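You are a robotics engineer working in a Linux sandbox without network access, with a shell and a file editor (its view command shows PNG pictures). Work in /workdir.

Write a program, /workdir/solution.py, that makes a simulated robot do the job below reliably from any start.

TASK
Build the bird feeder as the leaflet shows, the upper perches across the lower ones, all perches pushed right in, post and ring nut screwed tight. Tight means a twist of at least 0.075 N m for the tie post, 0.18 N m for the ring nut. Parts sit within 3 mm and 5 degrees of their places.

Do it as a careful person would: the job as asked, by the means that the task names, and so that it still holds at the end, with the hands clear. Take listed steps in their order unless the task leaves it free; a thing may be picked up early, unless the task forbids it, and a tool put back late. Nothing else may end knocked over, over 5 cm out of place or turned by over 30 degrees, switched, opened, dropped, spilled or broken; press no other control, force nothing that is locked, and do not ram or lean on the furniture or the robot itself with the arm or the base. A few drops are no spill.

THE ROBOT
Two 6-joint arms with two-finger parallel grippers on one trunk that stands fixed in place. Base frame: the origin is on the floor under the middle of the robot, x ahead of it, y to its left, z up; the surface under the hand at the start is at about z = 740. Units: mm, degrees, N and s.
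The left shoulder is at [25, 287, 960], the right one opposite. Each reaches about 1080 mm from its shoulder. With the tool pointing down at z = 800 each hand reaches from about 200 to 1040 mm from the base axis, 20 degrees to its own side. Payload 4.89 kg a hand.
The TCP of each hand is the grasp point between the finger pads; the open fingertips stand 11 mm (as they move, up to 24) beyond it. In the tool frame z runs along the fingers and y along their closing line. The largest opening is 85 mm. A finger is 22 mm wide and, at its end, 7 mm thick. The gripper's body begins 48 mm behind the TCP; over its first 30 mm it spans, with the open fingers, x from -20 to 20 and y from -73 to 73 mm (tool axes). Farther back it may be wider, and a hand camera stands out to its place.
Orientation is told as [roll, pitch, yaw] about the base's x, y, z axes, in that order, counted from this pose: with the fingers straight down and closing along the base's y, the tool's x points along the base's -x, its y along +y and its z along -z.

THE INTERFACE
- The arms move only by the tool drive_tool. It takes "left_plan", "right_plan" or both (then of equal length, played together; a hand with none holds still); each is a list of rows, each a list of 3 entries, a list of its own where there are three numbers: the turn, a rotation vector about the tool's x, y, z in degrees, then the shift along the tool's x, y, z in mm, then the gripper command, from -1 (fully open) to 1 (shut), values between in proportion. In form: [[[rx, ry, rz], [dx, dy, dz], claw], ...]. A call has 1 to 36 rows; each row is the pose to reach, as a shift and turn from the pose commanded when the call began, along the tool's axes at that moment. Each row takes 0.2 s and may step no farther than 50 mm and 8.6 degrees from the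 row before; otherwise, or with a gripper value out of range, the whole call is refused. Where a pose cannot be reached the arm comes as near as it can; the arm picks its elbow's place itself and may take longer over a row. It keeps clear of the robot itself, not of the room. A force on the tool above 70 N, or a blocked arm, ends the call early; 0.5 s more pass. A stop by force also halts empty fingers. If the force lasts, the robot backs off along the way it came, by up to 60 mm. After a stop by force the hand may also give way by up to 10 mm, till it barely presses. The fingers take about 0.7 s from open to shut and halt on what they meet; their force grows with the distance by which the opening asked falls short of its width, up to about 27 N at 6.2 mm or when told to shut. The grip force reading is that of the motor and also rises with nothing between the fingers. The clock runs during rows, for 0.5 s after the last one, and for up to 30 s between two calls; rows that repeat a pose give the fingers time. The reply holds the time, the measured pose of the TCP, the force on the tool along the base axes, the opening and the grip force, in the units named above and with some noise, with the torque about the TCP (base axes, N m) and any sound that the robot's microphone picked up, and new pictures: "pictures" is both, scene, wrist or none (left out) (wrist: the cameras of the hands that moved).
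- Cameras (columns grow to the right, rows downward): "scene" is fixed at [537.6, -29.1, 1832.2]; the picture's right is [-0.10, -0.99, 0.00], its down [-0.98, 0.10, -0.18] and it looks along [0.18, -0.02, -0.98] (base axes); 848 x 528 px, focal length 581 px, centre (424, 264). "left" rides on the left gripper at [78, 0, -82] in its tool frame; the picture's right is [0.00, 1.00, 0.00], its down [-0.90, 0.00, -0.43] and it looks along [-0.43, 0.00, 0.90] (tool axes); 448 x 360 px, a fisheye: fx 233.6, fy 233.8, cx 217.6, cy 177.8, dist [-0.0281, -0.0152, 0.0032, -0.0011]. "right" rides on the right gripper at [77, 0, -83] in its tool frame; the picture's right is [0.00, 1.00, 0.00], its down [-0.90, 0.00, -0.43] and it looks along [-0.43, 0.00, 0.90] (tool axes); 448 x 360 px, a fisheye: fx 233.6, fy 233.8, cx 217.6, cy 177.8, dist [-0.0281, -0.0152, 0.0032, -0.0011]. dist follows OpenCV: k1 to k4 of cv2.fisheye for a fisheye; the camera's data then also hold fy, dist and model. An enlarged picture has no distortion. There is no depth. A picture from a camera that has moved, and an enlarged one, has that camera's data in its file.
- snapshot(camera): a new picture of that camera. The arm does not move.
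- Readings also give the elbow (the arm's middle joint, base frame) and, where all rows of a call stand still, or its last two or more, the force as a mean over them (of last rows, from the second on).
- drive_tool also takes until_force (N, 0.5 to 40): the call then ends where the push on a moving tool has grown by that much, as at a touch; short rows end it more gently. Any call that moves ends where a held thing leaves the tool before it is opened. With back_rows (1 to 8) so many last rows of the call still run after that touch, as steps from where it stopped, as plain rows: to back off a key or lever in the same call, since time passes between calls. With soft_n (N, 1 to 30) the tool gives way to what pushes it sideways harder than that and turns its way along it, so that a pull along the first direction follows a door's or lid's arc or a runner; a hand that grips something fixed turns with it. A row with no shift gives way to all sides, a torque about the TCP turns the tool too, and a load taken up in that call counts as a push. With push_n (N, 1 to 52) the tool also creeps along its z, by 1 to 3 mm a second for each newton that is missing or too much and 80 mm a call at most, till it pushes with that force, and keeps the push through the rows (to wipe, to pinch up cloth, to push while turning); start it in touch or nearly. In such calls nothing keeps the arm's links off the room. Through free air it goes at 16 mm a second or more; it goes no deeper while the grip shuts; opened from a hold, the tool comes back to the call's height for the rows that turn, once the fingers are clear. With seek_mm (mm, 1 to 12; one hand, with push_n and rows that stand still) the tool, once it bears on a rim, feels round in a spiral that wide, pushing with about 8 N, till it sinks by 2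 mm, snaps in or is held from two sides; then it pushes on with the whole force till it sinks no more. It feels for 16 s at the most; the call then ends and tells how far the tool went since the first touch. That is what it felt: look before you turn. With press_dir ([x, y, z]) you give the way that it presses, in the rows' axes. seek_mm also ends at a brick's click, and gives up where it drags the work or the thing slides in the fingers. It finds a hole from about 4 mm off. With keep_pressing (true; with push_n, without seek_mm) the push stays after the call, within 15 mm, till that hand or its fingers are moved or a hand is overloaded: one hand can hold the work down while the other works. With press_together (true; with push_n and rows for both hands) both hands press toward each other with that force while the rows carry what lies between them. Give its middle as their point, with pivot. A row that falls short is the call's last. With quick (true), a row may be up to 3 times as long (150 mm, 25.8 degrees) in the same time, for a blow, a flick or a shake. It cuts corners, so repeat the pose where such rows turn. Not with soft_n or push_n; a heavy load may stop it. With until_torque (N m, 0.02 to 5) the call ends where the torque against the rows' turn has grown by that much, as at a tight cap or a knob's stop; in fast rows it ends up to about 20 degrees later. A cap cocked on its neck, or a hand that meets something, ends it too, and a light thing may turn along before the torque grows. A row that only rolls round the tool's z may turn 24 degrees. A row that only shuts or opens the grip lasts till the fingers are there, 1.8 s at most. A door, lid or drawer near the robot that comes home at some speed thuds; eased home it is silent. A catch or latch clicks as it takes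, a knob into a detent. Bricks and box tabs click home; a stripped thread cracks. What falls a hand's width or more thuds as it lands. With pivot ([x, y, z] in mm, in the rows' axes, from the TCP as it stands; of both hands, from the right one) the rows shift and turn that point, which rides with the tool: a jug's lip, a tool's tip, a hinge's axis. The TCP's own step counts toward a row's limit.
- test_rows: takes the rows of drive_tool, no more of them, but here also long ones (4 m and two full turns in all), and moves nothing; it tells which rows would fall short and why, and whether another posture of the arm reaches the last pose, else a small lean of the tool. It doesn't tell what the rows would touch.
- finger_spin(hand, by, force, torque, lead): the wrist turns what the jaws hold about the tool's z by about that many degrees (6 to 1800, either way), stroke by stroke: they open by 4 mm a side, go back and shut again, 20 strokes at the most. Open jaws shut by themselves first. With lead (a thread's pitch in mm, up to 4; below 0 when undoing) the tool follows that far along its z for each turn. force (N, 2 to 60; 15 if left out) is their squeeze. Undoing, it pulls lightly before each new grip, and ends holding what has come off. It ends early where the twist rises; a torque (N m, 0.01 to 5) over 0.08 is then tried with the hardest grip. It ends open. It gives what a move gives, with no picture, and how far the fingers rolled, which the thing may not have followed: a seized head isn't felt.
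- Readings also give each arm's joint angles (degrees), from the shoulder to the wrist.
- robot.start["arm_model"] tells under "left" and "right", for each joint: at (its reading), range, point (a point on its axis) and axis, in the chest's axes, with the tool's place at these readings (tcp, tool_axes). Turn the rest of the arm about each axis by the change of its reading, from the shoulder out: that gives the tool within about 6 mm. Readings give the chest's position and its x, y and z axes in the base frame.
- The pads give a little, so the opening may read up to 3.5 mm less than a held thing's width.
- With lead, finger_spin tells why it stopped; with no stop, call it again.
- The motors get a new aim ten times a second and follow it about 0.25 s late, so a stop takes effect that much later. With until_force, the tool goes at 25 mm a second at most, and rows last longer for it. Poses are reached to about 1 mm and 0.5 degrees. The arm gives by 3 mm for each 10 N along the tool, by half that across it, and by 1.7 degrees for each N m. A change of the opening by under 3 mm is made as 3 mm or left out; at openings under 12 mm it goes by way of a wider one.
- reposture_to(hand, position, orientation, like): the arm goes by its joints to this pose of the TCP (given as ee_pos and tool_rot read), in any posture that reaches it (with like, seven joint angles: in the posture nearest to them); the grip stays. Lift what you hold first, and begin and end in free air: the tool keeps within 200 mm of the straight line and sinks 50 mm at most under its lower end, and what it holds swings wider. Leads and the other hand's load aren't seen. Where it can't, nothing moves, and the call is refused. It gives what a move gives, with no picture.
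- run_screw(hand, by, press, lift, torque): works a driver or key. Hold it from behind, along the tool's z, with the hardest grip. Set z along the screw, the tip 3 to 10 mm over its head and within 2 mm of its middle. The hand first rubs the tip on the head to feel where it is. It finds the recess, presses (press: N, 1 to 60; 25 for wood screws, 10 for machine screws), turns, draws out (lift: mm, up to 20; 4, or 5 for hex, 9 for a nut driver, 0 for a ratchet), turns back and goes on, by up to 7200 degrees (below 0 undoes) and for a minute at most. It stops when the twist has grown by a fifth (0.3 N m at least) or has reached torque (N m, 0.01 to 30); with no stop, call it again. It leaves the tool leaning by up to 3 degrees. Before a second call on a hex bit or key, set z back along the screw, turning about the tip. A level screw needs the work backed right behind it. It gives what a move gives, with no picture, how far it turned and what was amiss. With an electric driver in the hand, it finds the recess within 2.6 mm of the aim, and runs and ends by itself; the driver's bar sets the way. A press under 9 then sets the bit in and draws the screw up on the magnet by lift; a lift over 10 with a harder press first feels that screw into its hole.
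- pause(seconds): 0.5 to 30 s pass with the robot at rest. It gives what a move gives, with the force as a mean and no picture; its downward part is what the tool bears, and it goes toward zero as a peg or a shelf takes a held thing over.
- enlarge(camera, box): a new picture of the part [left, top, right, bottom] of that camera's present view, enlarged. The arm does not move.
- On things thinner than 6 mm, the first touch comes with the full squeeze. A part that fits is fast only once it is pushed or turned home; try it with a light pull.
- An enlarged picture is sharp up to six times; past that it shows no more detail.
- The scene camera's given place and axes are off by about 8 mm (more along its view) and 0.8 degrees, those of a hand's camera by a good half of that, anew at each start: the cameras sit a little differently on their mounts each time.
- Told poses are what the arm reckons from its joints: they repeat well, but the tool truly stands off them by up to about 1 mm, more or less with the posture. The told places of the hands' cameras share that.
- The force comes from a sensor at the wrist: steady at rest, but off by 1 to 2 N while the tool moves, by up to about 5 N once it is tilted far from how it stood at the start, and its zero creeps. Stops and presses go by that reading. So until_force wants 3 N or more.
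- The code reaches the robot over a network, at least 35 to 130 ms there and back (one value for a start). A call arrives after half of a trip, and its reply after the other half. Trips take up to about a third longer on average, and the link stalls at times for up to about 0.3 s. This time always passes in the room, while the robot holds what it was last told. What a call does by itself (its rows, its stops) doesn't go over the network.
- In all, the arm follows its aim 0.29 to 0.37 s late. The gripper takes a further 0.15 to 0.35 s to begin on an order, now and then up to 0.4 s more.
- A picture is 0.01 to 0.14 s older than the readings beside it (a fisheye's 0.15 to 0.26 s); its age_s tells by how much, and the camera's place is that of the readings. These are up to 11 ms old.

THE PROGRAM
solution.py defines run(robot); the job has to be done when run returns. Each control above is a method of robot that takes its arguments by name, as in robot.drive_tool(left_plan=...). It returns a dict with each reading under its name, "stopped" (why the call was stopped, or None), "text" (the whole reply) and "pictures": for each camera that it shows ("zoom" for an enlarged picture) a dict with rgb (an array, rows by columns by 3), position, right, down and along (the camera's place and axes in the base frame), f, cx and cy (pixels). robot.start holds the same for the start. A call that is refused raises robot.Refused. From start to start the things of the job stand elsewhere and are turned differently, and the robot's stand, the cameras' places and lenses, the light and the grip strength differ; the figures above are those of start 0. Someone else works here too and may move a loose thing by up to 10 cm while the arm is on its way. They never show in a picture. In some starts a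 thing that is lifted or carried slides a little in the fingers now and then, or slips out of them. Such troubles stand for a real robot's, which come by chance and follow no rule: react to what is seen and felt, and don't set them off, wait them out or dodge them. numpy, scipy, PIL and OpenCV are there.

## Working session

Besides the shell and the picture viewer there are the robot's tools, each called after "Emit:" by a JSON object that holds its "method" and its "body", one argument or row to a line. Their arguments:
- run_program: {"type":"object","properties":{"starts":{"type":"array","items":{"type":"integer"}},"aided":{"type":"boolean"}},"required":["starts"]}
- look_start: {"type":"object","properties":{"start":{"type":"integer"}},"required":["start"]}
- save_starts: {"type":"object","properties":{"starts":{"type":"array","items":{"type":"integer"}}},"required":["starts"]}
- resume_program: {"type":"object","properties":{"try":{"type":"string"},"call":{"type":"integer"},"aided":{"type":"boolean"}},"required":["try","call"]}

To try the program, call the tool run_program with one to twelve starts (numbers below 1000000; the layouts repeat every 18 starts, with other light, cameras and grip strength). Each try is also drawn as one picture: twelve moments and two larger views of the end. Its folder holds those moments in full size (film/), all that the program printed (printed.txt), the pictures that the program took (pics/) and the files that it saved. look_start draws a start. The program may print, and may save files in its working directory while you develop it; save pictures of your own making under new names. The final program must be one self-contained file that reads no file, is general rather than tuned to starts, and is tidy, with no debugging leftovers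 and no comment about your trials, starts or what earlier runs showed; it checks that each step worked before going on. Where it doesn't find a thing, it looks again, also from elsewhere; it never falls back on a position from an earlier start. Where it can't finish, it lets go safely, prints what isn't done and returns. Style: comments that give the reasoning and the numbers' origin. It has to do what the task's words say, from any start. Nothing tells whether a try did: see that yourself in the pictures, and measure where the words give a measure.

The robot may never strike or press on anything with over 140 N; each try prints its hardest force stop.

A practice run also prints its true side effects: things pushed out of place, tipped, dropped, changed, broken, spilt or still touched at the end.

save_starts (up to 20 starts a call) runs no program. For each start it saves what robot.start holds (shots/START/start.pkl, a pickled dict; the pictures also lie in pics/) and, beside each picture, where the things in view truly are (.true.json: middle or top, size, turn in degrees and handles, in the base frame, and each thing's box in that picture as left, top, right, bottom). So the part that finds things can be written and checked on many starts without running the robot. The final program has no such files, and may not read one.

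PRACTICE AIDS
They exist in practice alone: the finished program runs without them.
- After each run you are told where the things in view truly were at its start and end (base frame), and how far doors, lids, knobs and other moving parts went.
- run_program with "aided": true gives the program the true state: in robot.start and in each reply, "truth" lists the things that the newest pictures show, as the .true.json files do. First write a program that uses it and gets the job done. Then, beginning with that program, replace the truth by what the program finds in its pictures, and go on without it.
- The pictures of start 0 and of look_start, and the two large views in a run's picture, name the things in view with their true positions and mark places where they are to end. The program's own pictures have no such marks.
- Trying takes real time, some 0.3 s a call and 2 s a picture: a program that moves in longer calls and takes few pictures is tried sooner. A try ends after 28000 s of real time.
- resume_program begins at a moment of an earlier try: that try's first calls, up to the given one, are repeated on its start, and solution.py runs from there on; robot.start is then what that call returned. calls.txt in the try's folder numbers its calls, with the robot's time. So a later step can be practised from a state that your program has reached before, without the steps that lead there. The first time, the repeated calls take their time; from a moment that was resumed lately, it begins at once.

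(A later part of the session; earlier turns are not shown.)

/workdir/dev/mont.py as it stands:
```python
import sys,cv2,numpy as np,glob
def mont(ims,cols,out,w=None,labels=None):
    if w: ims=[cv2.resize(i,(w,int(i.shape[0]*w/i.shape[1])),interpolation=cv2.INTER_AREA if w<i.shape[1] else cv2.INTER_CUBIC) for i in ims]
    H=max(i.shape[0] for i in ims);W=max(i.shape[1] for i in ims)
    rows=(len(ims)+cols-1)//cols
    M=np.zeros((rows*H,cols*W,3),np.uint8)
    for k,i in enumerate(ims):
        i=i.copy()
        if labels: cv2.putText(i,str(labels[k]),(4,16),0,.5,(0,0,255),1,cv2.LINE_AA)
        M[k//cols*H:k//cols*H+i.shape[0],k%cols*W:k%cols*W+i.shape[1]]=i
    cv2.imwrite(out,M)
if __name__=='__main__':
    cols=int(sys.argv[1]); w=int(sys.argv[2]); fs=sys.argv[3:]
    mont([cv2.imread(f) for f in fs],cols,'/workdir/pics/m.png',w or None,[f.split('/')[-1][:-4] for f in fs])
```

Emit:
{"method": "run_program", "body": {
  "starts": [171,172,173,174],
  "aided": true
}}

```text
start 171: the program ran to its end; ended at 1873 s after 775 calls; force stops 0; side effects: bf post on the floor; picture: runs/041_start171/film.png
truly, at the start (base frame, mm): seed dish middle [854.0, 10.0, 754.0], turned -118.0 degrees; port collar middle [962.0, 358.0, 781.0], turned -90.0 degrees; feeding port middle [757.0, 395.0, 763.0], turned 144.0 degrees; perch middle [779.0, -212.0, 762.0], turned -92.0 degrees; feeding port middle [759.0, 194.0, 763.0], turned -17.0 degrees; perch middle [821.0, -214.0, 762.0], turned -92.0 degrees; seed tube middle [745.0, 318.0, 769.0], turned -99.0 degrees; port collar middle [1011.0, 142.0, 776.0], turned 51.0 degrees; feeding port middle [919.0, 274.0, 763.0], turned 47.0 degrees; perch middle [863.0, -215.0, 762.0], turned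 -92.0 degrees; feeding port middle [798.0, 110.0, 755.0], turned 14.0 degrees; perch middle [905.0, -216.0, 762.0], turned -92.0 degrees; seed tube middle [866.0, 348.0, 769.0], turned -110.0 degrees; feeder roof middle [1006.0, -330.0, 767.0], turned 81.0 degrees; rain washer middle [765.0, -296.0, 753.0], turned -154.0 degrees; tie post middle [875.0, -375.0, 866.0], turned -92.0 degrees
truly, at the end (base frame, mm): seed dish middle [749.0, -34.0, 754.0], turned -91.0 degrees; port collar middle [962.0, 358.0, 781.0], turned -90.0 degrees; feeding port middle [757.0, 395.0, 763.0], turned 144.0 degrees; perch middle [779.0, -212.0, 762.0], turned -92.0 degrees; feeding port middle [759.0, 194.0, 763.0], turned -17.0 degrees; perch middle [821.0, -214.0, 762.0], turned -92.0 degrees; seed tube middle [745.0, 318.0, 769.0], turned -99.0 degrees; port collar middle [1011.0, 142.0, 776.0], turned 51.0 degrees; feeding port middle [919.0, 274.0, 763.0], turned 47.0 degrees; perch middle [863.0, -215.0, 762.0], turned -92.0 degrees; feeding port middle [798.0, 110.0, 755.0], turned 14.0 degrees; perch middle [905.0, -216.0, 762.0], turned -92.0 degrees; seed tube middle [866.0, 348.0, 769.0], turned -110.0 degrees; feeder roof middle [1006.0, -330.0, 767.0], turned 81.0 degrees; rain washer middle [765.0, -296.0, 753.0], turned -154.0 degrees; tie post middle [597.0, 55.0, 7.0], turned 1.0 degrees
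INJECTED post at [698. -64. 862.] front 676.0
post: the post slipped out of the right hand
post: no post can be taken
post: no post can be taken
post: a post is not where it was
post: no post can be taken
post: a post is not to be found
post: a post is not to be found
post: no post can be taken
post: a post is not to be found
GAVE UP 2 post

start 172: the program ran to its end; ended at 2201 s after 1144 calls; force stops 0; side effects: none; picture: runs/041_start172/film.png
truly, at the start (base frame, mm): seed dish middle [818.0, -130.0, 754.0], turned -53.0 degrees; port collar middle [895.0, 174.0, 781.0], turned 74.0 degrees; feeding port middle [694.0, 82.0, 763.0], turned -6.0 degrees; perch middle [726.0, -340.0, 762.0], turned -87.0 degrees; feeding port middle [736.0, 154.0, 763.0], turned 146.0 degrees; perch middle [768.0, -338.0, 762.0], turned -87.0 degrees; seed tube middle [808.0, 295.0, 769.0], turned 32.0 degrees; port collar middle [958.0, 21.0, 776.0], turned 177.0 degrees; feeding port middle [796.0, 186.0, 763.0], turned 46.0 degrees; perch middle [810.0, -336.0, 762.0], turned -87.0 degrees; feeding port middle [720.0, 7.0, 752.0], turned 74.0 degrees; perch middle [852.0, -334.0, 762.0], turned -87.0 degrees; seed tube middle [805.0, 32.0, 768.0], turned -46.0 degrees; feeder roof middle [929.0, -452.0, 767.0], turned -87.0 degrees; rain washer middle [759.0, -430.0, 753.0], turned -140.0 degrees; tie post middle [833.0, -495.0, 866.0], turned -87.0 degrees
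truly, at the end (base frame, mm): seed dish middle [711.0, -148.0, 754.0], turned 179.0 degrees; port collar middle [711.0, -148.0, 790.0], turned -1.0 degrees; feeding port middle [710.0, -114.0, 888.0], turned 90.0 degrees; perch middle [661.0, -148.0, 775.0], turned -180.0 degrees; feeding port middle [744.0, -148.0, 800.0], turned -1.0 degrees; perch middle [761.0, -149.0, 775.0], turned -2.0 degrees; seed tube middle [710.0, -148.0, 834.0], turned -91.0 degrees; port collar middle [710.0, -148.0, 878.0], turned 90.0 degrees; feeding port middle [677.0, -148.0, 800.0], turned 179.0 degrees; perch middle [711.0, -98.0, 863.0], turned 89.0 degrees; feeding port middle [710.0, -181.0, 888.0], turned -90.0 degrees; perch middle [710.0, -197.0, 863.0], turned -89.0 degrees; seed tube middle [710.0, -148.0, 922.0], turned 90.0 degrees; feeder roof middle [711.0, -148.0, 953.0], turned 180.0 degrees; rain washer middle [711.0, -148.0, 975.0], turned -108.0 degrees; tie post middle [711.0, -148.0, 873.0], turned 119.0 degrees
INJECTED post at [ 744. -241.  865.] front 628.0
post: the post slipped out of the right hand
port 2: the jaws shut to 0 mm on a part of 26 mm
INJECTED port 4 at [ 711. -117.  955.] front 628.0
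port 4: the port slipped out of the left hand
port 4: the port is not in its place
port 4: the port slipped out of the left hand
port 4: the port slipped out of the right hand
INJECTED tube 2 at [ 718. -141. 1051.] front 628.0
tube 2: the tube slipped out of the left hand
tube 2: the tube does not sit right
tube 2: a tube is not where it was
INJECTED roof at [ 719. -153. 1051.] front 628.0
roof: the roof slipped out of the right hand
roof: the roof is not in its place

start 173: the program ran to its end; ended at 1217 s after 692 calls; force stops 0; side effects: none; picture: runs/041_start173/film.png
truly, at the start (base frame, mm): seed dish middle [870.0, 24.0, 754.0], turned -112.0 degrees; port collar middle [983.0, 361.0, 776.0], turned -111.0 degrees; feeding port middle [690.0, 348.0, 763.0], turned -166.0 degrees; perch middle [718.0, -219.0, 762.0], turned -92.0 degrees; feeding port middle [815.0, 394.0, 763.0], turned 58.0 degrees; perch middle [760.0, -221.0, 762.0], turned -92.0 degrees; seed tube middle [859.0, 216.0, 769.0], turned -118.0 degrees; port collar middle [951.0, 251.0, 776.0], turned 83.0 degrees; feeding port middle [749.0, 309.0, 763.0], turned 173.0 degrees; perch middle [802.0, -223.0, 762.0], turned -92.0 degrees; feeding port middle [701.0, 87.0, 754.0], turned 149.0 degrees; perch middle [844.0, -225.0, 762.0], turned -92.0 degrees; seed tube middle [766.0, 215.0, 769.0], turned 129.0 degrees; feeder roof middle [1034.0, -327.0, 759.0], turned -65.0 degrees; rain washer middle [827.0, -323.0, 753.0], turned 20.0 degrees; tie post middle [811.0, -383.0, 866.0], turned -92.0 degrees
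truly, at the end (base frame, mm): seed dish middle [778.0, -37.0, 754.0], turned -91.0 degrees; port collar middle [983.0, 361.0, 776.0], turned -111.0 degrees; feeding port middle [690.0, 348.0, 763.0], turned -166.0 degrees; perch middle [718.0, -219.0, 762.0], turned -92.0 degrees; feeding port middle [815.0, 394.0, 763.0], turned 58.0 degrees; perch middle [760.0, -221.0, 762.0], turned -92.0 degrees; seed tube middle [859.0, 216.0, 769.0], turned -118.0 degrees; port collar middle [951.0, 251.0, 776.0], turned 83.0 degrees; feeding port middle [749.0, 309.0, 763.0], turned 173.0 degrees; perch middle [802.0, -223.0, 762.0], turned -92.0 degrees; feeding port middle [701.0, 87.0, 754.0], turned 149.0 degrees; perch middle [844.0, -225.0, 762.0], turned -92.0 degrees; seed tube middle [766.0, 215.0, 769.0], turned 129.0 degrees; feeder roof middle [1034.0, -327.0, 759.0], turned -65.0 degrees; rain washer middle [827.0, -324.0, 753.0], turned 20.0 degrees; tie post middle [724.0, -31.0, 761.0], turned 174.0 degrees
INJECTED post at [723. -80. 861.] front 628.0
post: the post slipped out of the right hand
post: a finger met something on its way in
post: a post is not where it was
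post: no post can be taken
post: the jaws shut to 0 mm on a part of 13 mm
post: no post can be taken
post: a post is not where it was
post: no post can be taken
post: a post is not where it was
post: a post is not where it was
post: a post is not where it was
GAVE UP 2 post

start 174: the program ran to its end; ended at 2286 s after 1182 calls; force stops 0; side effects: none; picture: runs/041_start174/film.png
truly, at the start (base frame, mm): seed dish middle [762.0, 73.0, 754.0], turned -84.0 degrees; port collar middle [855.0, 471.0, 781.0], turned -173.0 degrees; feeding port middle [831.0, 406.0, 763.0], turned 105.0 degrees; perch middle [670.0, -118.0, 762.0], turned -90.0 degrees; feeding port middle [651.0, 410.0, 763.0], turned 120.0 degrees; perch middle [712.0, -118.0, 762.0], turned -90.0 degrees; seed tube middle [777.0, 342.0, 769.0], turned -179.0 degrees; port collar middle [860.0, 319.0, 781.0], turned -101.0 degrees; feeding port middle [756.0, 452.0, 763.0], turned -98.0 degrees; perch middle [754.0, -118.0, 762.0], turned -90.0 degrees; feeding port middle [706.0, 390.0, 763.0], turned 1.0 degrees; perch middle [796.0, -118.0, 762.0], turned -90.0 degrees; seed tube middle [732.0, 249.0, 769.0], turned 11.0 degrees; feeder roof middle [919.0, -206.0, 767.0], turned -146.0 degrees; rain washer middle [810.0, -190.0, 753.0], turned 65.0 degrees; tie post middle [770.0, -278.0, 866.0], turned -90.0 degrees
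truly, at the end (base frame, mm): seed dish middle [659.0, 63.0, 754.0], turned 90.0 degrees; port collar middle [659.0, 63.0, 790.0], turned 0.0 degrees; feeding port middle [659.0, 95.0, 888.0], turned 90.0 degrees; perch middle [708.0, 62.0, 775.0], turned -1.0 degrees; feeding port middle [692.0, 62.0, 800.0], turned 0.0 degrees; perch middle [659.0, 111.0, 863.0], turned 89.0 degrees; seed tube middle [776.0, 342.0, 769.0], turned -178.0 degrees; port collar middle [658.0, 62.0, 878.0], turned -90.0 degrees; feeding port middle [625.0, 63.0, 800.0], turned 180.0 degrees; perch middle [746.0, -21.0, 746.0], turned -154.0 degrees; feeding port middle [658.0, 29.0, 888.0], turned -90.0 degrees; perch middle [609.0, 64.0, 775.0], turned 179.0 degrees; seed tube middle [658.0, 63.0, 834.0], turned -90.0 degrees; feeder roof middle [919.0, -206.0, 767.0], turned -146.0 degrees; rain washer middle [810.0, -190.0, 753.0], turned 65.0 degrees; tie post middle [659.0, 63.0, 873.0], turned -178.0 degrees
INJECTED perch 1 at [662. -22. 781.] front 576.0
perch 1: the perch slipped out of the right hand
INJECTED port 4 at [804. 342. 841.] front 576.0
port 4: the port slipped out of the left hand
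perch 3: a perch is not where it was
perch 3: a perch is not where it was
perch 4: a perch is not where it was
perch 4: a perch is not where it was
perch 4: a perch is not where it was
perch 4: no perch can be taken
perch 4: a perch is not where it was
perch 4: a perch is not where it was
perch 4: a finger met something on its way in
perch 4: no perch can be taken
perch 4: no perch can be taken
perch 4: a perch is not where it was
GAVE UP 13 perch 4
```

```bash
cd /workdir; W=150 ./lg 041_start174 12 13 | grep -i "perch\|!!!" | grep -v "at \[[67][0-9.]* *-11[0-9]" | head -70
```

```text
=== 12 perch 3 call 542 sim 1181s real
 #551 fit perch 0.18 n157 at [738.1 -24.6 754.2] moved [-3.6 1.1 -2.9 0.4 -0.7 -0.6] vs truth [-7.9 -3.6 8.2]
!!! perch 3: a perch is not where it was
 recognised perch 0.33 at [741.4 -26.4 757.7] up [0. 0. 1.]
 recognised perch 0.31 at [742.2 -25.2 755.2] up [0. 0.2 1. ]
 #601 fit perch 0.23 n157 at [737.3 -24.9 754.9] moved [-4.2 1.5 -2.8 0.1 -0.2 -0.5] vs truth [-8.7 -3.9 8.9]
!!! perch 3: a perch is not where it was
 recognised perch 0.52 at [742. -15.8 756.2] up [0. 0. 1.]
 recognised perch 0.40 at [727.8 -21.6 759.5] up [-0.1 -0.2 1. ]
 recognised perch 0.50 at [742. -15.8 756.4] up [0. -0. 1.]
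 recognised perch 0.39 at [683.2 238.6 756.1] up [-0. -0. 1.]
 recognised perch 0.37 at [696.4 238. 755.7] up [0. -0. 1.]
 recognised perch 0.31 at [727.2 112.1 761.2] up [0. -0. 1.]
 recognised perch 0.38 at [743.3 -23.3 756.5] up [0. -0. 1.]
 #657 fit perch 0.34 n125 at [657.5 -13.3 863.9] moved [-0. 0.1 -0.1 0. -0.1 0.1] vs truth [-0.5 -0.3 -0.1]
 #657 fit perch 0.34 n126 at [657.5 -14. 864.4] moved [0.4 0.1 -0.8 -0.1 0.3 0.2] vs truth [-0.5 -1. 0.4]
 #667 fit perch 0.46 n105 at [657.6 17.6 862.9] moved [-0.6 0.5 0.4 -1. 0.1 -1.1] vs truth [-1.4 -0.4 -0.1]
 #667 fit perch 0.43 n105 at [657.6 18. 862.6] moved [-0.6 0.9 0.1 -0.1 0.1 -1. ] vs truth [-1.4 0. -0.4]
 #667 fit perch 0.52 n105 at [657.6 16.7 863.9] moved [-0.6 -0.4 1.4 -2.4 0.1 -1.2] vs truth [-1.4 -1.3 0.9]
 check perch [(0.46, array([-0.6, 0.5, 0.4, -1. , 0.1, -1.1])), (0.43, array([-0.6, 0.9, 0.1, -0.1, 0.1, -1. ])), (0.52, array([-0.6, -0.4, 1.4, -2.4,
=== 13 perch 4 call 667 sim 1366s real
 #691 fit perch 0.17 n171 at [685.2 241.5 755.9] moved [1.9 2.9 -0.2 -0.2 -1.4 -3. ]
!!! perch 4: a perch is not where it was
 recognised perch 0.32 at [739.1 -12.5 758.8] up [0. -0. 1.]
 recognised perch 0.31 at [691.6 241.1 759.2] up [0.2 0.2 1. ]
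 #739 fit perch 0.22 n155 at [693. 241.4 758.1] moved [1.4 0.2 -1.1 -0.4 1. 1.6]
!!! perch 4: a perch is not where it was
 recognised perch 0.55 at [742.2 -15.6 756.2] up [0. -0. 1.]
 recognised perch 0.48 at [742.2 -15.6 756.2] up [0. -0. 1.]
 recognised perch 0.52 at [742.2 -15.6 756.3] up [0. -0. 1.]
 recognised perch 0.40 at [696.2 238.1 756.5] up [-0. -0. 1.]
 recognised perch 0.50 at [742.2 -15.6 756.3] up [0. -0. 1.]
 recognised perch 0.35 at [734.6 198.9 758.4] up [-0.1 0. 1. ]
 recognised perch 0.35 at [734.7 205.8 758.5] up [0. -0. 1.]
 recognised perch 0.35 at [767.6 229.8 758.3] up [-0.3 -0.1 1. ]
 #788 fit perch 0.25 n159 at [729.6 201.2 757.7] moved [-5. 2.3 -0.8 0.5 0.2 1.9]
!!! perch 4: a perch is not where it was
 recognised perch 0.32 at [741.9 -25.2 756.3] up [0. -0.2 1. ]
 recognised perch 0.31 at [739.6 -12.8 758.1] up [0. -0. 1.]
 recognised perch 0.33 at [691.8 241.3 759.8] up [0.2 0.2 1. ]
 recognised perch 0.50 at [733.6 106.2 762.7] up [0. 0. 1.]
 #837 fit perch 0.28 n140 at [723.7 98.8 762.5] moved [-9.9 -7.4 -0.1 1.7 -0. 1.1]
 #837 fit perch 0.29 n136 at [723.8 97.8 761.9] moved [0. -0.7 0. 0. 0. -0.6]
 #847 fit perch 0.37 n159 at [734.8 98.9 754.5] moved [11. 1.1 -7.4 -2.5 -0. 1. ]
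 #847 fit perch 0.34 n159 at [735. 98.3 754.9] moved [-0. -0.8 -0. -0. -0. -0.9]
!!! perch 4: no perch can be taken
 recognised perch 0.37 at [741.9 -12.6 758. ] up [0.1 0.3 1. ]
 recognised perch 0.46 at [742. -13.3 756.7] up [0. -0. 1.]
 recognised perch 0.43 at [741.1 -12.2 759.4] up [0.1 0.2 1. ]
 recognised perch 0.36 at [696.3 -317.6 758.9] up [0. -0. 1.]
 #893 fit perch 0.26 n147 at [695.5 -319.9 758.7] moved [-0.8 -2.3 -0.2 0. -0.5 -0.6]
 #893 fit perch 0.25 n145 at [694.9 -319.9 761.9] moved [-0.8 -0.1 -0. -0. 0. 0.1]
 #893 fit perch 0.26 n145 at [695.7 -319.8 754.9] moved [0.6 0.1 0. 0. 0. 0.1]
 #895 fit perch 0.23 n170 at [689.8 -320. 751.7] moved [-5.9 -0.2 -3.2 -0. 1.6 0. ]
!!! perch 4: a perch is not where it was
 recognised perch 0.31 at [737.2 -9.2 765.3] up [0.1 0.3 1. ]
 recognised perch 0.35 at [739.1 -12.3 759.1] up [0.1 0.2 1. ]
 #945 fit perch 0.13 n158 at [739.3 -24.2 759.4] moved [2.1 -15.1 -5.8 -1. 2.8 2.1]
!!! perch 4: a perch is not where it was
 recognised perch 0.45 at [739.8 -14.9 758.3] up [0. -0. 1.]
 recognised perch 0.40 at [739.8 -14.9 758.2] up [0. -0. 1.]
 recognised perch 0.42 at [739.8 -14.9 758.3] up [0. -0. 1.]
 recognised perch 0.36 at [741.8 -24. 757.4] up [0. -0. 1.]
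 recognised perch 0.41 at [739.8 -14.9 758.3] up [0. -0. 1.]
 recognised perch 0.41 at [744.3 -22.2 755. ] up [0. -0. 1.]
 recognised perch 0.36 at [730.5 -29.3 756.3] up [-0.1 -0. 1. ]
 recognised perch 0.42 at [744.2 -22.2 755.4] up [0.1 0. 1. ]
 recognised perch 0.34 at [730.4 19.2 753.3] up [-0. -0. 1.]
 recognised perch 0.46 at [745. -21.4 751. ] up [-0.1 -0.2 1. ]
 recognised perch 0.43 at [744.2 -22.2 755.2] up [0. 0. 1.]
```

```bash
cd /workdir; W=170 ./lg 041_start173 2 2 | grep -i "post\|!!!\|plan" | head -70
```

```text
=== 2 post call 101 sim 128s real
 plan L 5.9 z[-0. -0.9 -0.5] x[-0. -0.5 0.9]
 plan L 5.9 z[-0. -0.9 -0.5] x[-0. -0.5 0.9]
 plan L 6.0 z[-0. -0.9 -0.5] x[-0. -0.5 0.9]
 plan R 2.0 z[0.7 -0. -0.7] x[-0.7 -0. -0.7] z[0. 0.7 -0.7] x[-0. -0.7 -0.7]
 plan R 2.0 z[0.7 -0. -0.7] x[-0.7 -0. -0.7] z[0. 0.7 -0.7] x[-0. -0.7 -0.7]
 plan R 2.2 z[0.7 -0. -0.7] x[-0.7 0. -0.7] z[0. 0.7 -0.7] x[-0. -0.7 -0.7]
 plan R 0.4 z[0. 0.7 -0.7] x[-0. -0.7 -0.7]
!!! INJECTED post at [723. -80. 861.] front 628.0
!!! post: the post slipped out of the right hand
 recognised post 0.31 at [797.7 -148.8 753.4] up [1. 0. 0.]
 recognised post 0.31 at [797.7 -148.6 752.6] up [1. 0. -0.]
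 recognised post 0.31 at [797.7 -148.9 753.5] up [1. 0. 0.]
 recognised post 0.32 at [799.8 -139.2 752.8] up [1. -0. 0.]
 recognised post 0.32 at [847.2 -137.2 752.8] up [1. -0. 0.]
 plan L 5.8 z[-0. -0.9 -0.5] x[-0. -0.5 0.9]
 plan L 5.8 z[-0. -0.9 -0.5] x[-0. -0.5 0.9]
 plan L 6.0 z[-0. -0.9 -0.5] x[-0. -0.5 0.9]
!!! post: a finger met something on its way in
 recognised post 0.40 at [663.1 -139. 753. ] up [1. 0. -0.]
 recognised post 0.37 at [663. -139.5 752.9] up [1. 0. -0.]
 recognised post 0.31 at [843.4 -144.5 752.8] up [1. -0. 0.]
 recognised post 0.37 at [664.7 -131.5 753. ] up [1. 0. -0.]
 recognised post 0.36 at [664.8 -130.7 753.7] up [1. 0. -0.]
 recognised post 0.36 at [664.8 -130.1 754.2] up [1. 0. -0.]
 recognised post 0.39 at [663. -139.1 752.4] up [1. 0. -0.]
 plan L 5.8 z[-0. -0.9 -0.5] x[-0. -0.5 0.9]
 plan L 7.9 z[-0. -0.7 -0.7] x[0. 0.7 -0.7]
 plan L 8.0 z[-0. -0.7 -0.7] x[0. 0.7 -0.7]
 recognised post 0.32 at [879.9 130. 754.5] up [1. 0. -0.]
 recognised post 0.35 at [760.8 128.2 754.9] up [1. 0. -0.]
 recognised post 0.35 at [936.2 158. 753.7] up [1. -0. -0.]
 recognised post 0.48 at [768.3 247.5 754.7] up [1. -0. -0.]
 #232 fit post 0.21 n182 at [768.9 245.2 754.4] moved [0.5 -2.3 -0.3 0.4 0.9 -1.3]
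!!! post: a post is not where it was
 recognised post 0.32 at [729.7 -31.4 755.3] up [1. 0. 0.]
 recognised post 0.31 at [729.7 -31.3 755.2] up [1. 0. 0.]
 recognised post 0.32 at [729.7 -31.4 755.3] up [1. 0. 0.]
 recognised post 0.32 at [729.4 -32.2 757.3] up [1. 0. 0.]
 recognised post 0.32 at [729.7 -31.3 755.2] up [1. 0. 0.]
 recognised post 0.31 at [729.7 -31.2 755.1] up [1. 0. 0.]
 plan L 7.4 z[-0. -0.9 -0.5] x[-0. -0.5 0.9]
 plan L 9.8 z[-0. -0.7 -0.7] x[0. 0.7 -0.7]
 plan L 9.8 z[-0. -0.7 -0.7] x[0. 0.7 -0.7]
 plan R None
 #280 fit post 0.50 n225 at [725.2 -33.4 761.2] moved [-4.5 -2.1 6. -2.9 0.3 0.1] vs truth [-0.8 0.6 0.2]
 #280 fit post 0.44 n217 at [726.4 -32. 755.4] moved [0.1 1.5 0. 0. -0. 0.4] vs truth [0.4 2. -5.6]
 plan L 9.8 z[0.9 -0. -0.5] x[0.5 0. 0.9]
 plan L 9.8 z[0.9 -0. -0.5] x[0.5 0. 0.9]
 plan L 10.1 z[0.9 -0. -0.5] x[0.5 0. 0.9]
 plan R None
 plan L None
 plan R 57.9 z[-0. -0. -1.] x[-0.1 -1. 0. ] z[-0. 0. -1.] x[-0.9 0.5 0. ]
 plan R 57.9 z[-0. -0. -1.] x[-0.1 -1. 0. ] z[-0. 0. -1.] x[-0.9 0.5 0. ]
 #294 fit post 0.45 n210 at [725.9 -33.2 761.8] moved [0.7 0.2 0.6 -0.8 0.1 0.3] vs truth [-1.1 -0.2 0.8]
 recognised post 0.30 at [725.3 -34.8 752.3] up [1. 0. -0.]
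 #294 fit post 0.45 n212 at [725.4 -34.3 755.4] moved [-0.8 -4.5 0. -0. 0. 0.6] vs truth [-1.6 -1.3 -5.6]
 plan R None
 plan L None
 plan R None
!!! post: no post can be taken
 recognised post 0.48 at [658.9 -140.3 752.7] up [1. -0. -0.]
 plan L 5.8 z[-0. -0.9 -0.5] x[-0. -0.5 0.9]
 plan L 7.9 z[-0. -0.7 -0.7] x[0. 0.7 -0.7]
 plan L 7.9 z[-0. -0.7 -0.7] x[0. 0.7 -0.7]
 plan R 7.9 z[-0.5 0. -0.9] x[-0.9 0. 0.5] z[0. 0.9 -0.5] x[-0. -0.5 -0.9]
 plan R 7.9 z[-0.5 0. -0.9] x[-0.9 0. 0.5] z[0. 0.9 -0.5] x[-0. -0.5 -0.9]
 #342 fit post 0.23 n186 at [658.9 -141.4 752.1] moved [0.1 -1.1 -0.6 -0.1 -2.2 1.1]
 recognised post 0.32 at [619.5 -116.3 751.9] up [1. -0. -0.]
 #342 fit post 0.32 n223 at [619.5 -116.4 751.9] moved [-0. -0. -0. 0. 0. -0.]
```

```bash
cd /workdir/dev; R=../runs/041_start174/fits; Q=../runs/041_start173/fits; ls $R | grep -n "055[01]\|060[01]\|0691\|0837\|0945"; python3 mont.py 4 440 $R/0551_perch.jpg $R/0601_perch.jpg $R/0691_perch.jpg $R/0837_perch.jpg $R/0945_perch.jpg $Q/0232_post.jpg $Q/0280_post.jpg $Q/0342_post.jpg
```

```text
122:0551_perch.jpg
128:0601_perch.jpg
142:0691_perch.jpg
155:0837_perch.jpg
167:0945_perch.jpg
```

View /workdir/pics/m.png

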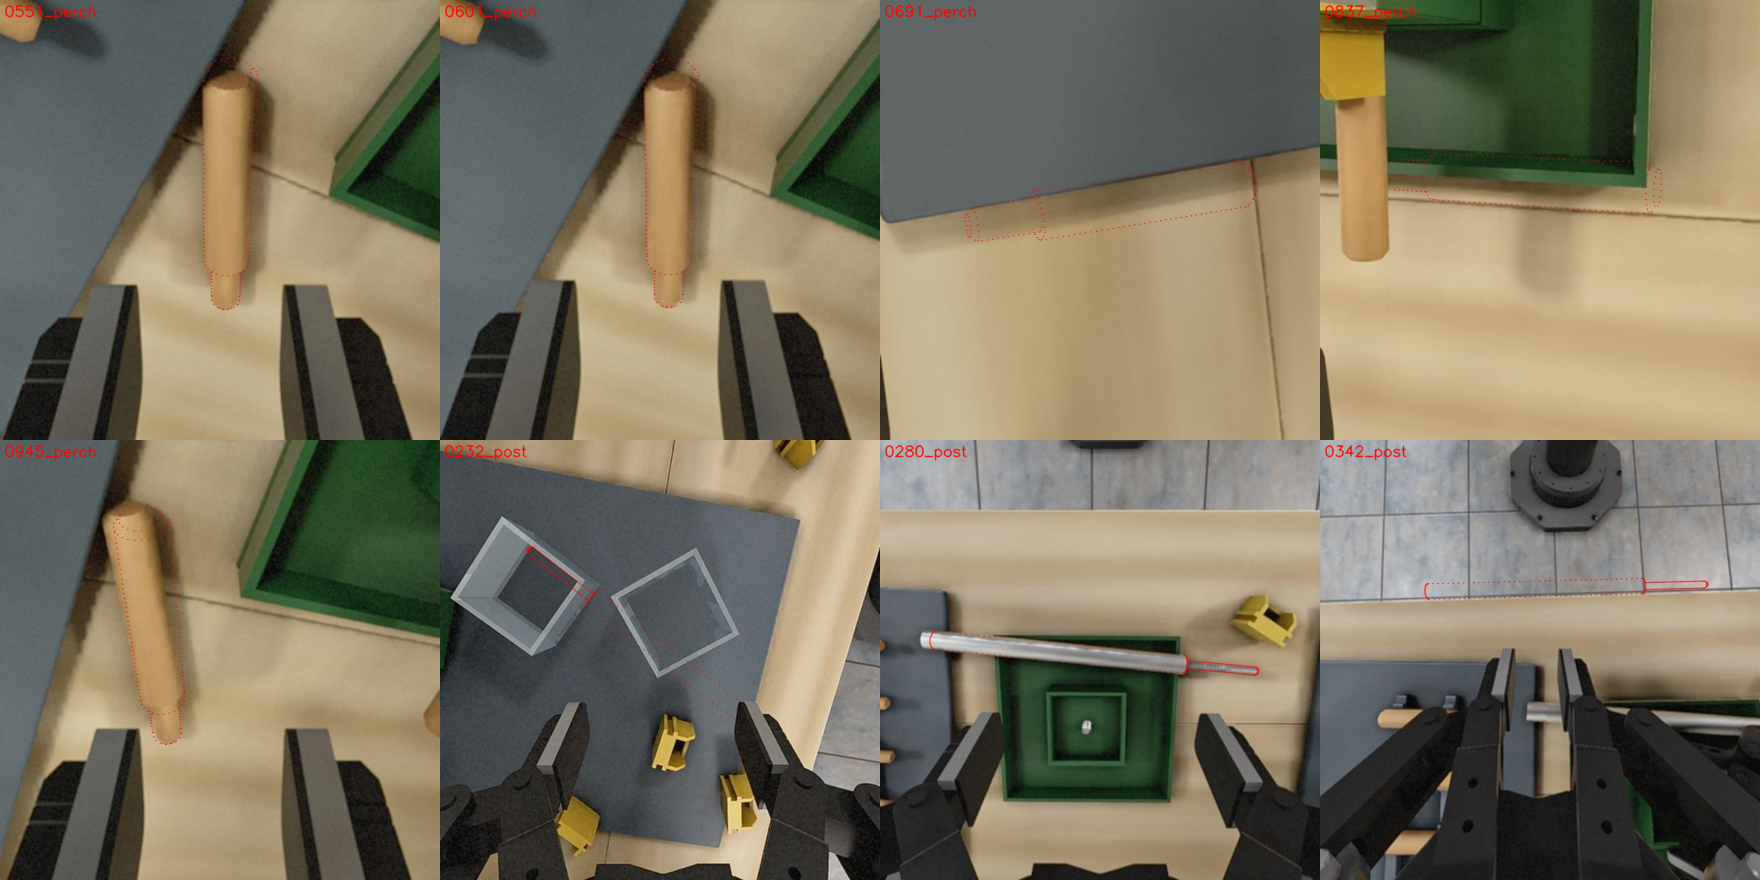

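```bash
cd /workdir; ls; wc -l src/*.py; ls runs | tail -20
```

```text
build.py
data
dev
lg
pics
runs
shots
solution.py
src
start0
tab.py
   200 src/a_geom.py
    85 src/b_parts.py
   483 src/c_vision.py
   220 src/d_arm.py
   304 src/e_plan.py
   364 src/f_bench.py
   254 src/g_hands.py
   362 src/h_job.py
    10 src/i_run.py
  2282 total
037_start124
037_start150
038_start122
038_start140
038_start160
038_start161
038_start163
038_start164
039_start165
039_start166
039_start167
039_start168
040_start165
040_start166
040_start169
040_start170
041_start171
041_start172
041_start173
041_start174
```

```bash
cd /workdir; cat src/a_geom.py src/b_parts.py
```

```text
import itertools
import re
from functools import cached_property, lru_cache, partial

import cv2
import numpy as np
from scipy.optimize import least_squares
from scipy.sparse.csgraph import dijkstra
from scipy.spatial import ConvexHull, cKDTree
from scipy.spatial.transform import Rotation


class Trouble(Exception):
    """Something did not go as planned; the step is tried again after a new look."""


# ------------------------------------------------------------------ geometry
# Poses are 4x4 matrices; lengths are in mm and angles in degrees throughout.

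X, Y, Z = np.eye(3)
norm = np.linalg.norm


def rot(vector):
    return cv2.Rodrigues(np.radians(np.asarray(vector, float)))[0]


def pose(R=np.eye(3), p=(0, 0, 0)):
    T = np.eye(4)
    T[:3, :3], T[:3, 3] = R, p
    return T


def turn(vector):
    return pose(rot(vector))


def shift(vector):
    return pose(p=vector)


def motion(d):
    """The pose that six numbers stand for: a shift, then a rotation vector."""
    return pose(rot(d[3:]), d[:3])


def six(T):
    return np.r_[T[:3, 3], Rotation.from_matrix(T[:3, :3]).as_rotvec(degrees=True)]


def inv(T):
    return pose(T[:3, :3].T, -T[:3, :3].T @ T[:3, 3])


def about(frame, T):
    """The motion T, given in the axes of frame, as a motion in the axes that frame is given in."""
    return frame @ T @ inv(frame)


def apply(T, points):
    return np.asarray(points, float) @ T[:3, :3].T + T[:3, 3]


def unit(v):
    return v / np.maximum(norm(v, axis=-1, keepdims=True), 1e-9)


def angle(a, b):
    return float(np.degrees(np.arccos(np.clip(unit(a) @ unit(b), -1, 1))))


def block(xs, ys, zs):
    return np.array(list(itertools.product(xs, ys, zs)), float)


def prism(outline, axis, ends):
    return np.array([np.insert(np.array(p, float), axis, end) for p in outline for end in ends])


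def mirrored(solids, axis):
    return solids + [s * (1 - 2 * np.eye(3)[axis]) for s in solids]


def four_sides(solids):
    return [s @ rot(Z * a).T for a in (0, 90, 180, 270) for s in solids]


def circle(centre, axis, radius, n):
    """n points of a circle, and its direction at each."""
    u = np.roll(axis, 1)
    v = np.cross(axis, u)
    a = (np.arange(n)[:, None] + .5) * 2 * np.pi / n
    return centre + radius * (np.cos(a) * u + np.sin(a) * v), np.cos(a) * v - np.sin(a) * u


class Shape:
    """A union of convex solids, with points along every line that a camera can see on it.

    solids: corner lists. turned: (axis, [(height, radius), ...]) profiles of round bodies.
    circles: (centre, axis, radius) of hole rims. hoop: (centre, axis, radius, wire radius).
    members: (shape, pose) of other shapes that are part of this one.
    step: spacing of the line points. clear: it does not hide other things.
    """

    def __init__(self, solids=(), turned=(), circles=(), hoop=None, members=(), step=1.5, clear=False):
        self.solids, self.clear = list(solids), clear
        circles, lines = list(circles), []

        def add(points, directions, radius=0.0):
            # With a radius, the points lie on an axis and what shows is the outline beside it.
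            for r in {radius, -radius}:
                lines.append(np.c_[points, np.broadcast_to(directions, points.shape), np.full(len(points), r)])

        for axis, profile in turned:
            circles += [(axis * h, axis, r) for h, r in profile]
            for (h0, r0), (h1, r1) in zip(profile, profile[1:]):
                if h1 > h0:
                    self.solids.append(np.vstack([circle(axis * h, axis, r, 16)[0] for h, r in ((h0, r0), (h1, r1))]))
                if r0 == r1:
                    # Long sides get no more points than short ones, or the ends would not count.
                    add(np.linspace(h0, h1, min(int((h1 - h0) / step), 40) + 3)[1:-1, None] * axis, axis, r0)
        for centre, axis, radius in circles:
            add(*circle(centre, axis, radius, max(16, int(6.3 * radius / step))))
        if hoop:
            centre, axis, radius, wire = hoop
            points, directions = circle(centre, axis, radius, 48)
            add(points, directions, wire)
            for k in range(0, 48, 6):
                self.solids.append(np.vstack([p + .9 * wire * np.array([axis, -axis, unit(p - centre), unit(centre - p)])
                                              for p in points[[k - 6, k - 3, k]]]))
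        for shape, T in members:
            self.solids += [apply(T, corners) for corners in shape.solids]
            lines.append(np.c_[apply(T, shape.points), shape.directions @ T[:3, :3].T, shape.radii][::3])
        planes = [ConvexHull(s).equations for s in self.solids]
        self.faces = [p[np.unique(p.round(4), axis=0, return_index=True)[1]] for p in planes]
        self.planes = np.vstack(self.faces)
        self.first = np.cumsum([0] + [len(f) for f in self.faces[:-1]])
        for corners, faces in zip(solids, self.faces):
            for points, direction in self._creases(corners, faces, step):
                add(points, direction)
        lines = np.vstack(lines)
        key = np.c_[lines[:, :3], np.abs(lines[:, 3:6]), lines[:, 6]].round(1)
        lines = lines[np.sort(np.unique(key, axis=0, return_index=True)[1])]
        self.points, self.directions, self.radii = lines[:, :3], lines[:, 3:6], lines[:, 6]
        self.corners = np.vstack(self.solids)
        self.middle = (self.corners.min(0) + self.corners.max(0)) / 2
        self.radius = norm(self.corners - self.middle, axis=1).max()

    def _creases(self, corners, faces, step):
        """The edges of one solid, less the stretches that are buried in a neighbour or flush with it."""
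        on = np.abs(corners @ faces[:, :3].T + faces[:, 3]) < 2e-3
        a = np.radians(np.arange(7, 360, 15))[:, None]
        for i, j in itertools.combinations(range(len(corners)), 2):
            along = corners[j] - corners[i]
            if (on[i] & on[j]).sum() >= 2 and norm(along) > step:
                n = round(norm(along) / step)
                points = corners[i] + (np.arange(n)[:, None] + .5) / n * along
                u = faces[on[i] & on[j]][0, :3]
                probes = points[:, None] + .1 * (np.cos(a) * u + np.sin(a) * np.cross(unit(along), u))
                inside = (self.distance(probes.reshape(-1, 3)) < 0).reshape(n, -1).mean(1)
                yield points[(inside != .5) & (inside < .95)], unit(along)

    @cached_property
    def skin(self):
        """Points all over the surface, for clearance checks; closer together than a finger is thick."""
        gap = 3 if self.radius < 60 else 5
        found = [self.corners, self.points[self.radii == 0]]
        for corners, faces in zip(self.solids, self.faces):
            for plane in faces:
                flat = corners[np.abs(corners @ plane[:3] + plane[3]) < 2e-3]
                u = unit(flat[1] - flat[0])
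                axes = np.array([u, np.cross(plane[:3], u)])
                spans = [np.linspace(c.min(), c.max(), int(np.ptp(c) / gap) + 2) for c in axes @ flat.T]
                points = np.array(list(itertools.product(*spans))) @ axes - plane[3] * plane[:3]
                found.append(points[(points @ faces[:, :3].T + faces[:, 3]).max(1) < 2e-3])
        points = np.vstack(found)
        points = points[self.distance(points) > -.2]
        return points[np.unique(np.round(points / gap * 1.5), axis=0, return_index=True)[1]]

    def distance(self, points):
        return np.maximum.reduceat(points @ self.planes[:, :3].T + self.planes[:, 3], self.first, axis=1).min(1)

    def hides(self, points, eye):
        """Which of the points' lines of sight pass through the shape (shrunk a hair, to spare its own edges)."""
        normals = self.planes[:, :3].T.astype(np.float32)
        depth = points.astype(np.float32) @ normals + (self.planes[:, 3] + .12).astype(np.float32)
        slope = (eye - points).astype(np.float32) @ normals + np.float32(1e-9)
        t = -depth / slope
        enter = np.maximum.reduceat(np.where(slope < 0, t, 0), self.first, axis=1)
        leave = np.minimum.reduceat(np.where(slope > 0, t, 1), self.first, axis=1)
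        return (np.maximum(enter, 0) < np.minimum(leave, 1)).any(1)

    def outline(self, eye, every=1):
        """The line points that show from the eye, with the lines' directions."""
        points, directions = self.points[::every], self.directions[::every]
        points = points + self.radii[::every, None] * unit(np.cross(directions, points - eye))
        seen = ~self.hides(points, eye)
        return points[seen], directions[seen]


# --------------------------------------------------------------------- parts
# The kit's sizes, as measured in the hand cameras' pictures (to about 0.2 mm).

def dish_shape():
    def wall(section):
        return np.array([(x, side * x, z) for x, z in section for side in (-1, 1)])

    rim = wall([(64.8, 3.8), (67, 15), (64, 15), (61.1, 3.8)])
    socket = wall([(28, 3.8), (28, 26), (25.9, 26), (25, 24.9), (25, 3.8)])
    floors = [block((-64.8, 64.8), (-64.8, 64.8), (0, 3.8)), block((-25, 25), (-25, 25), (3.8, 16))]
    return Shape(four_sides([rim, socket]) + floors, turned=[(Z, [(16, 2.9), (26.5, 2.9), (28, 2)])], step=2.5)


def collar_shape():
    """Slots and perch holes face +x and -x; the lips on the plain walls enter the dish or a tube."""
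    lip = np.vstack([block((-24.7, 24.7), (21.55, 24.65), (3, 61)), block((-22.55, 22.55), (21.55, 23.65), (0, 64))])
    jamb = prism([(12, 8), (27.8, 8), (27.8, 56), (14, 56), (12, 54)], 0, (24, 28))
    plain = [block((-28, 28), (24.65, 27.8), (8, 56)), lip]
    slotted = mirrored([jamb], 1) + [block((24, 28), (-12, 12), (8, 28)), block((9, 24), (-10, 10), (8, 28))]
    return Shape(mirrored(plain, 1) + mirrored(slotted, 0), circles=[(Z * 18 + X * x, X, 5.5) for x in (-28, 28)])


def port_shape():
    """The cheeks point along +x; the collar's wall runs in the groove between the two flanges."""
    flange = [(-13.2, -13.55), (13.2, -13.55), (15, -11.75), (15, 14), (-15, 14), (-15, -11.75)]
    cheek = prism([(-2.13, -13.55), (11.8, -13.55), (11.8, 6.4), (4.8, 14), (-2.13, 14)], 1, (10.4, 13))
    return Shape([prism(flange, 0, (-12, -9.4)), prism(flange, 0, (-4.93, -2.13)),
                  block((-9.4, -4.93), (-11.72, 11.72), (-13.55, 14)), block((-2.13, 11.8), (-13, 13), (-13.55, -11)),
                  block((9.2, 11.8), (-13, 13), (-13.55, -3.5))] + mirrored([cheek], 1),
                 circles=[(X * -2.13, X, 7)], step=1)


def roof_shape():
    slopes = np.vstack([block((-58, 58), (-58, 58), (7, 9)), block((-16, 16), (-16, 16), (24,))])
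    return Shape([slopes, block((-24.6, 24.6), (-24.6, 24.6), (0, 7))], turned=[(Z, [(24, 13.8), (36, 13.8)])],
                 circles=[(Z * 36, Z, 3.4)], step=2)


def turns(axis, count):
    return [turn(axis * 360 * k / count) for k in range(count)]


class Kind:
    """One kind of part.

    alike: the turns that leave it as it is. ups: its directions that can point up when it lies loose, likeliest first.
    pinches: (closing direction, width, best place for the pads) of the ways to hold it.
    """

    def __init__(self, name, count, colour, shape, alike, ups, pinches):
        self.name, self.count, self.colour, self.shape = name, count, colour, shape
        self.alike, self.ups, self.pinches = alike, ups, pinches


ROUND = 24  # a round part is planned as if it had this many sides
DISH = Kind("dish", 1, "green", dish_shape(), turns(Z, 4), [Z], [(Y, 56, Z * 18)])
COLLAR = Kind("collar", 2, "green", collar_shape(), turns(Z, 2), [Z, Y, X, -Z], [(Y, 55.6, Z * 36), (X, 56, Z * 36)])
ROOF = Kind("roof", 1, "green", roof_shape(), turns(Z, 4), [Z, -Z], [(Y, 27.6, Z * 31)])
PORT = Kind("port", 4, "yellow", port_shape(), turns(Z, 1), [Z, X, -X, Y, -Y, -Z],
            [(Y, 26, X * 5), (Y, 30, X * -7), (Z, 27.55, np.array([-5, 0, .22])), (X, 23.8, np.array([-.1, 0, -4]))])
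TUBE = Kind("tube", 2, "any", Shape(four_sides([block((24.95, 28), (-28, 28), (0, 40))]), clear=True),
            turns(Z, 4), [Z, X], [(Y, 56, Z * 22)])
PERCH = Kind("perch", 4, "wood", Shape(turned=[(X, [(-37.5, 2.8), (-36, 4), (-20.7, 4), (-20.7, 6), (36, 6), (37.5, 4.7)])]),
             turns(X, ROUND), [Z], [(Y, 12, X * 9)])
POST = Kind("post", 1, "any", Shape(turned=[(Z, [(0, 6.5), (180, 6.5), (180, 2.9), (232.5, 2.9), (234, 2)])], step=1),
            turns(Z, ROUND), [Z, X], [(Y, 13, Z * 105)])
WASHER = Kind("washer", 1, "black", Shape(turned=[(Z, [(0, 11), (9, 11)])], circles=[(Z * 9, Z, 4.9)], step=1),
              turns(Z, ROUND), [Z, X], [(Y, 22, Z * 5)])
# On its side the nut tips over onto its ring, the more the flatter that lies.
NUT_UPS = [rot(Z * roll) @ rot(Y * tip) @ X for roll, tip in ((0, 17), (22, 15), (-22, 15), (55, 5), (-55, 5), (90, 0))] + [Z]
NUT = Kind("ring nut", 1, "yellow", Shape(turned=[(Z, [(0, 12), (12.1, 12), (17, 3)])], circles=[(Z * 0, Z, 4.55)],
                                           hoop=(Z * 26.6, X, 10.35, 2.07), step=1),
           turns(Z, ROUND), NUT_UPS, [(Y, 24, Z * 6)])
LEAFLET = Kind("leaflet", 1, "white", Shape([prism([(0, 0), (2, 0), (152, 261), (150, 261)], 1, (-210, 210))], step=6),
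               turns(Z, 1), [Z], [])
# What a perch and the post are presented in, each in the axes of its part.
CRADLE = Kind("rack", 0, "any", Shape([block((x - 4, x + 4), ys, zs) for x in (-12, 26) for ys, zs in (
    ((-21, 21), (-13, -6)), ((6, 9.6), (-6, -1)), ((-9.6, -6), (-6, -1)))]), [], [], [])
HOLDER = Kind("holder", 0, "any", Shape(turned=[(Z, [(0, 15.5), (20, 15.5)])]), [], [], [])
# The post's ends hardly show, so it is found and measured by its foot, with the holder round it.
FOOT = Kind("foot", 1, "any", Shape(turned=[(Z, [(0, 15.5), (20, 15.5), (20, 6.5), (80, 6.5)])], circles=[(Z * 20, Z, 10)]),
            turns(Z, ROUND), [Z], [])
KINDS = [ROOF, COLLAR, PORT, NUT, PERCH, POST, WASHER, TUBE]
```

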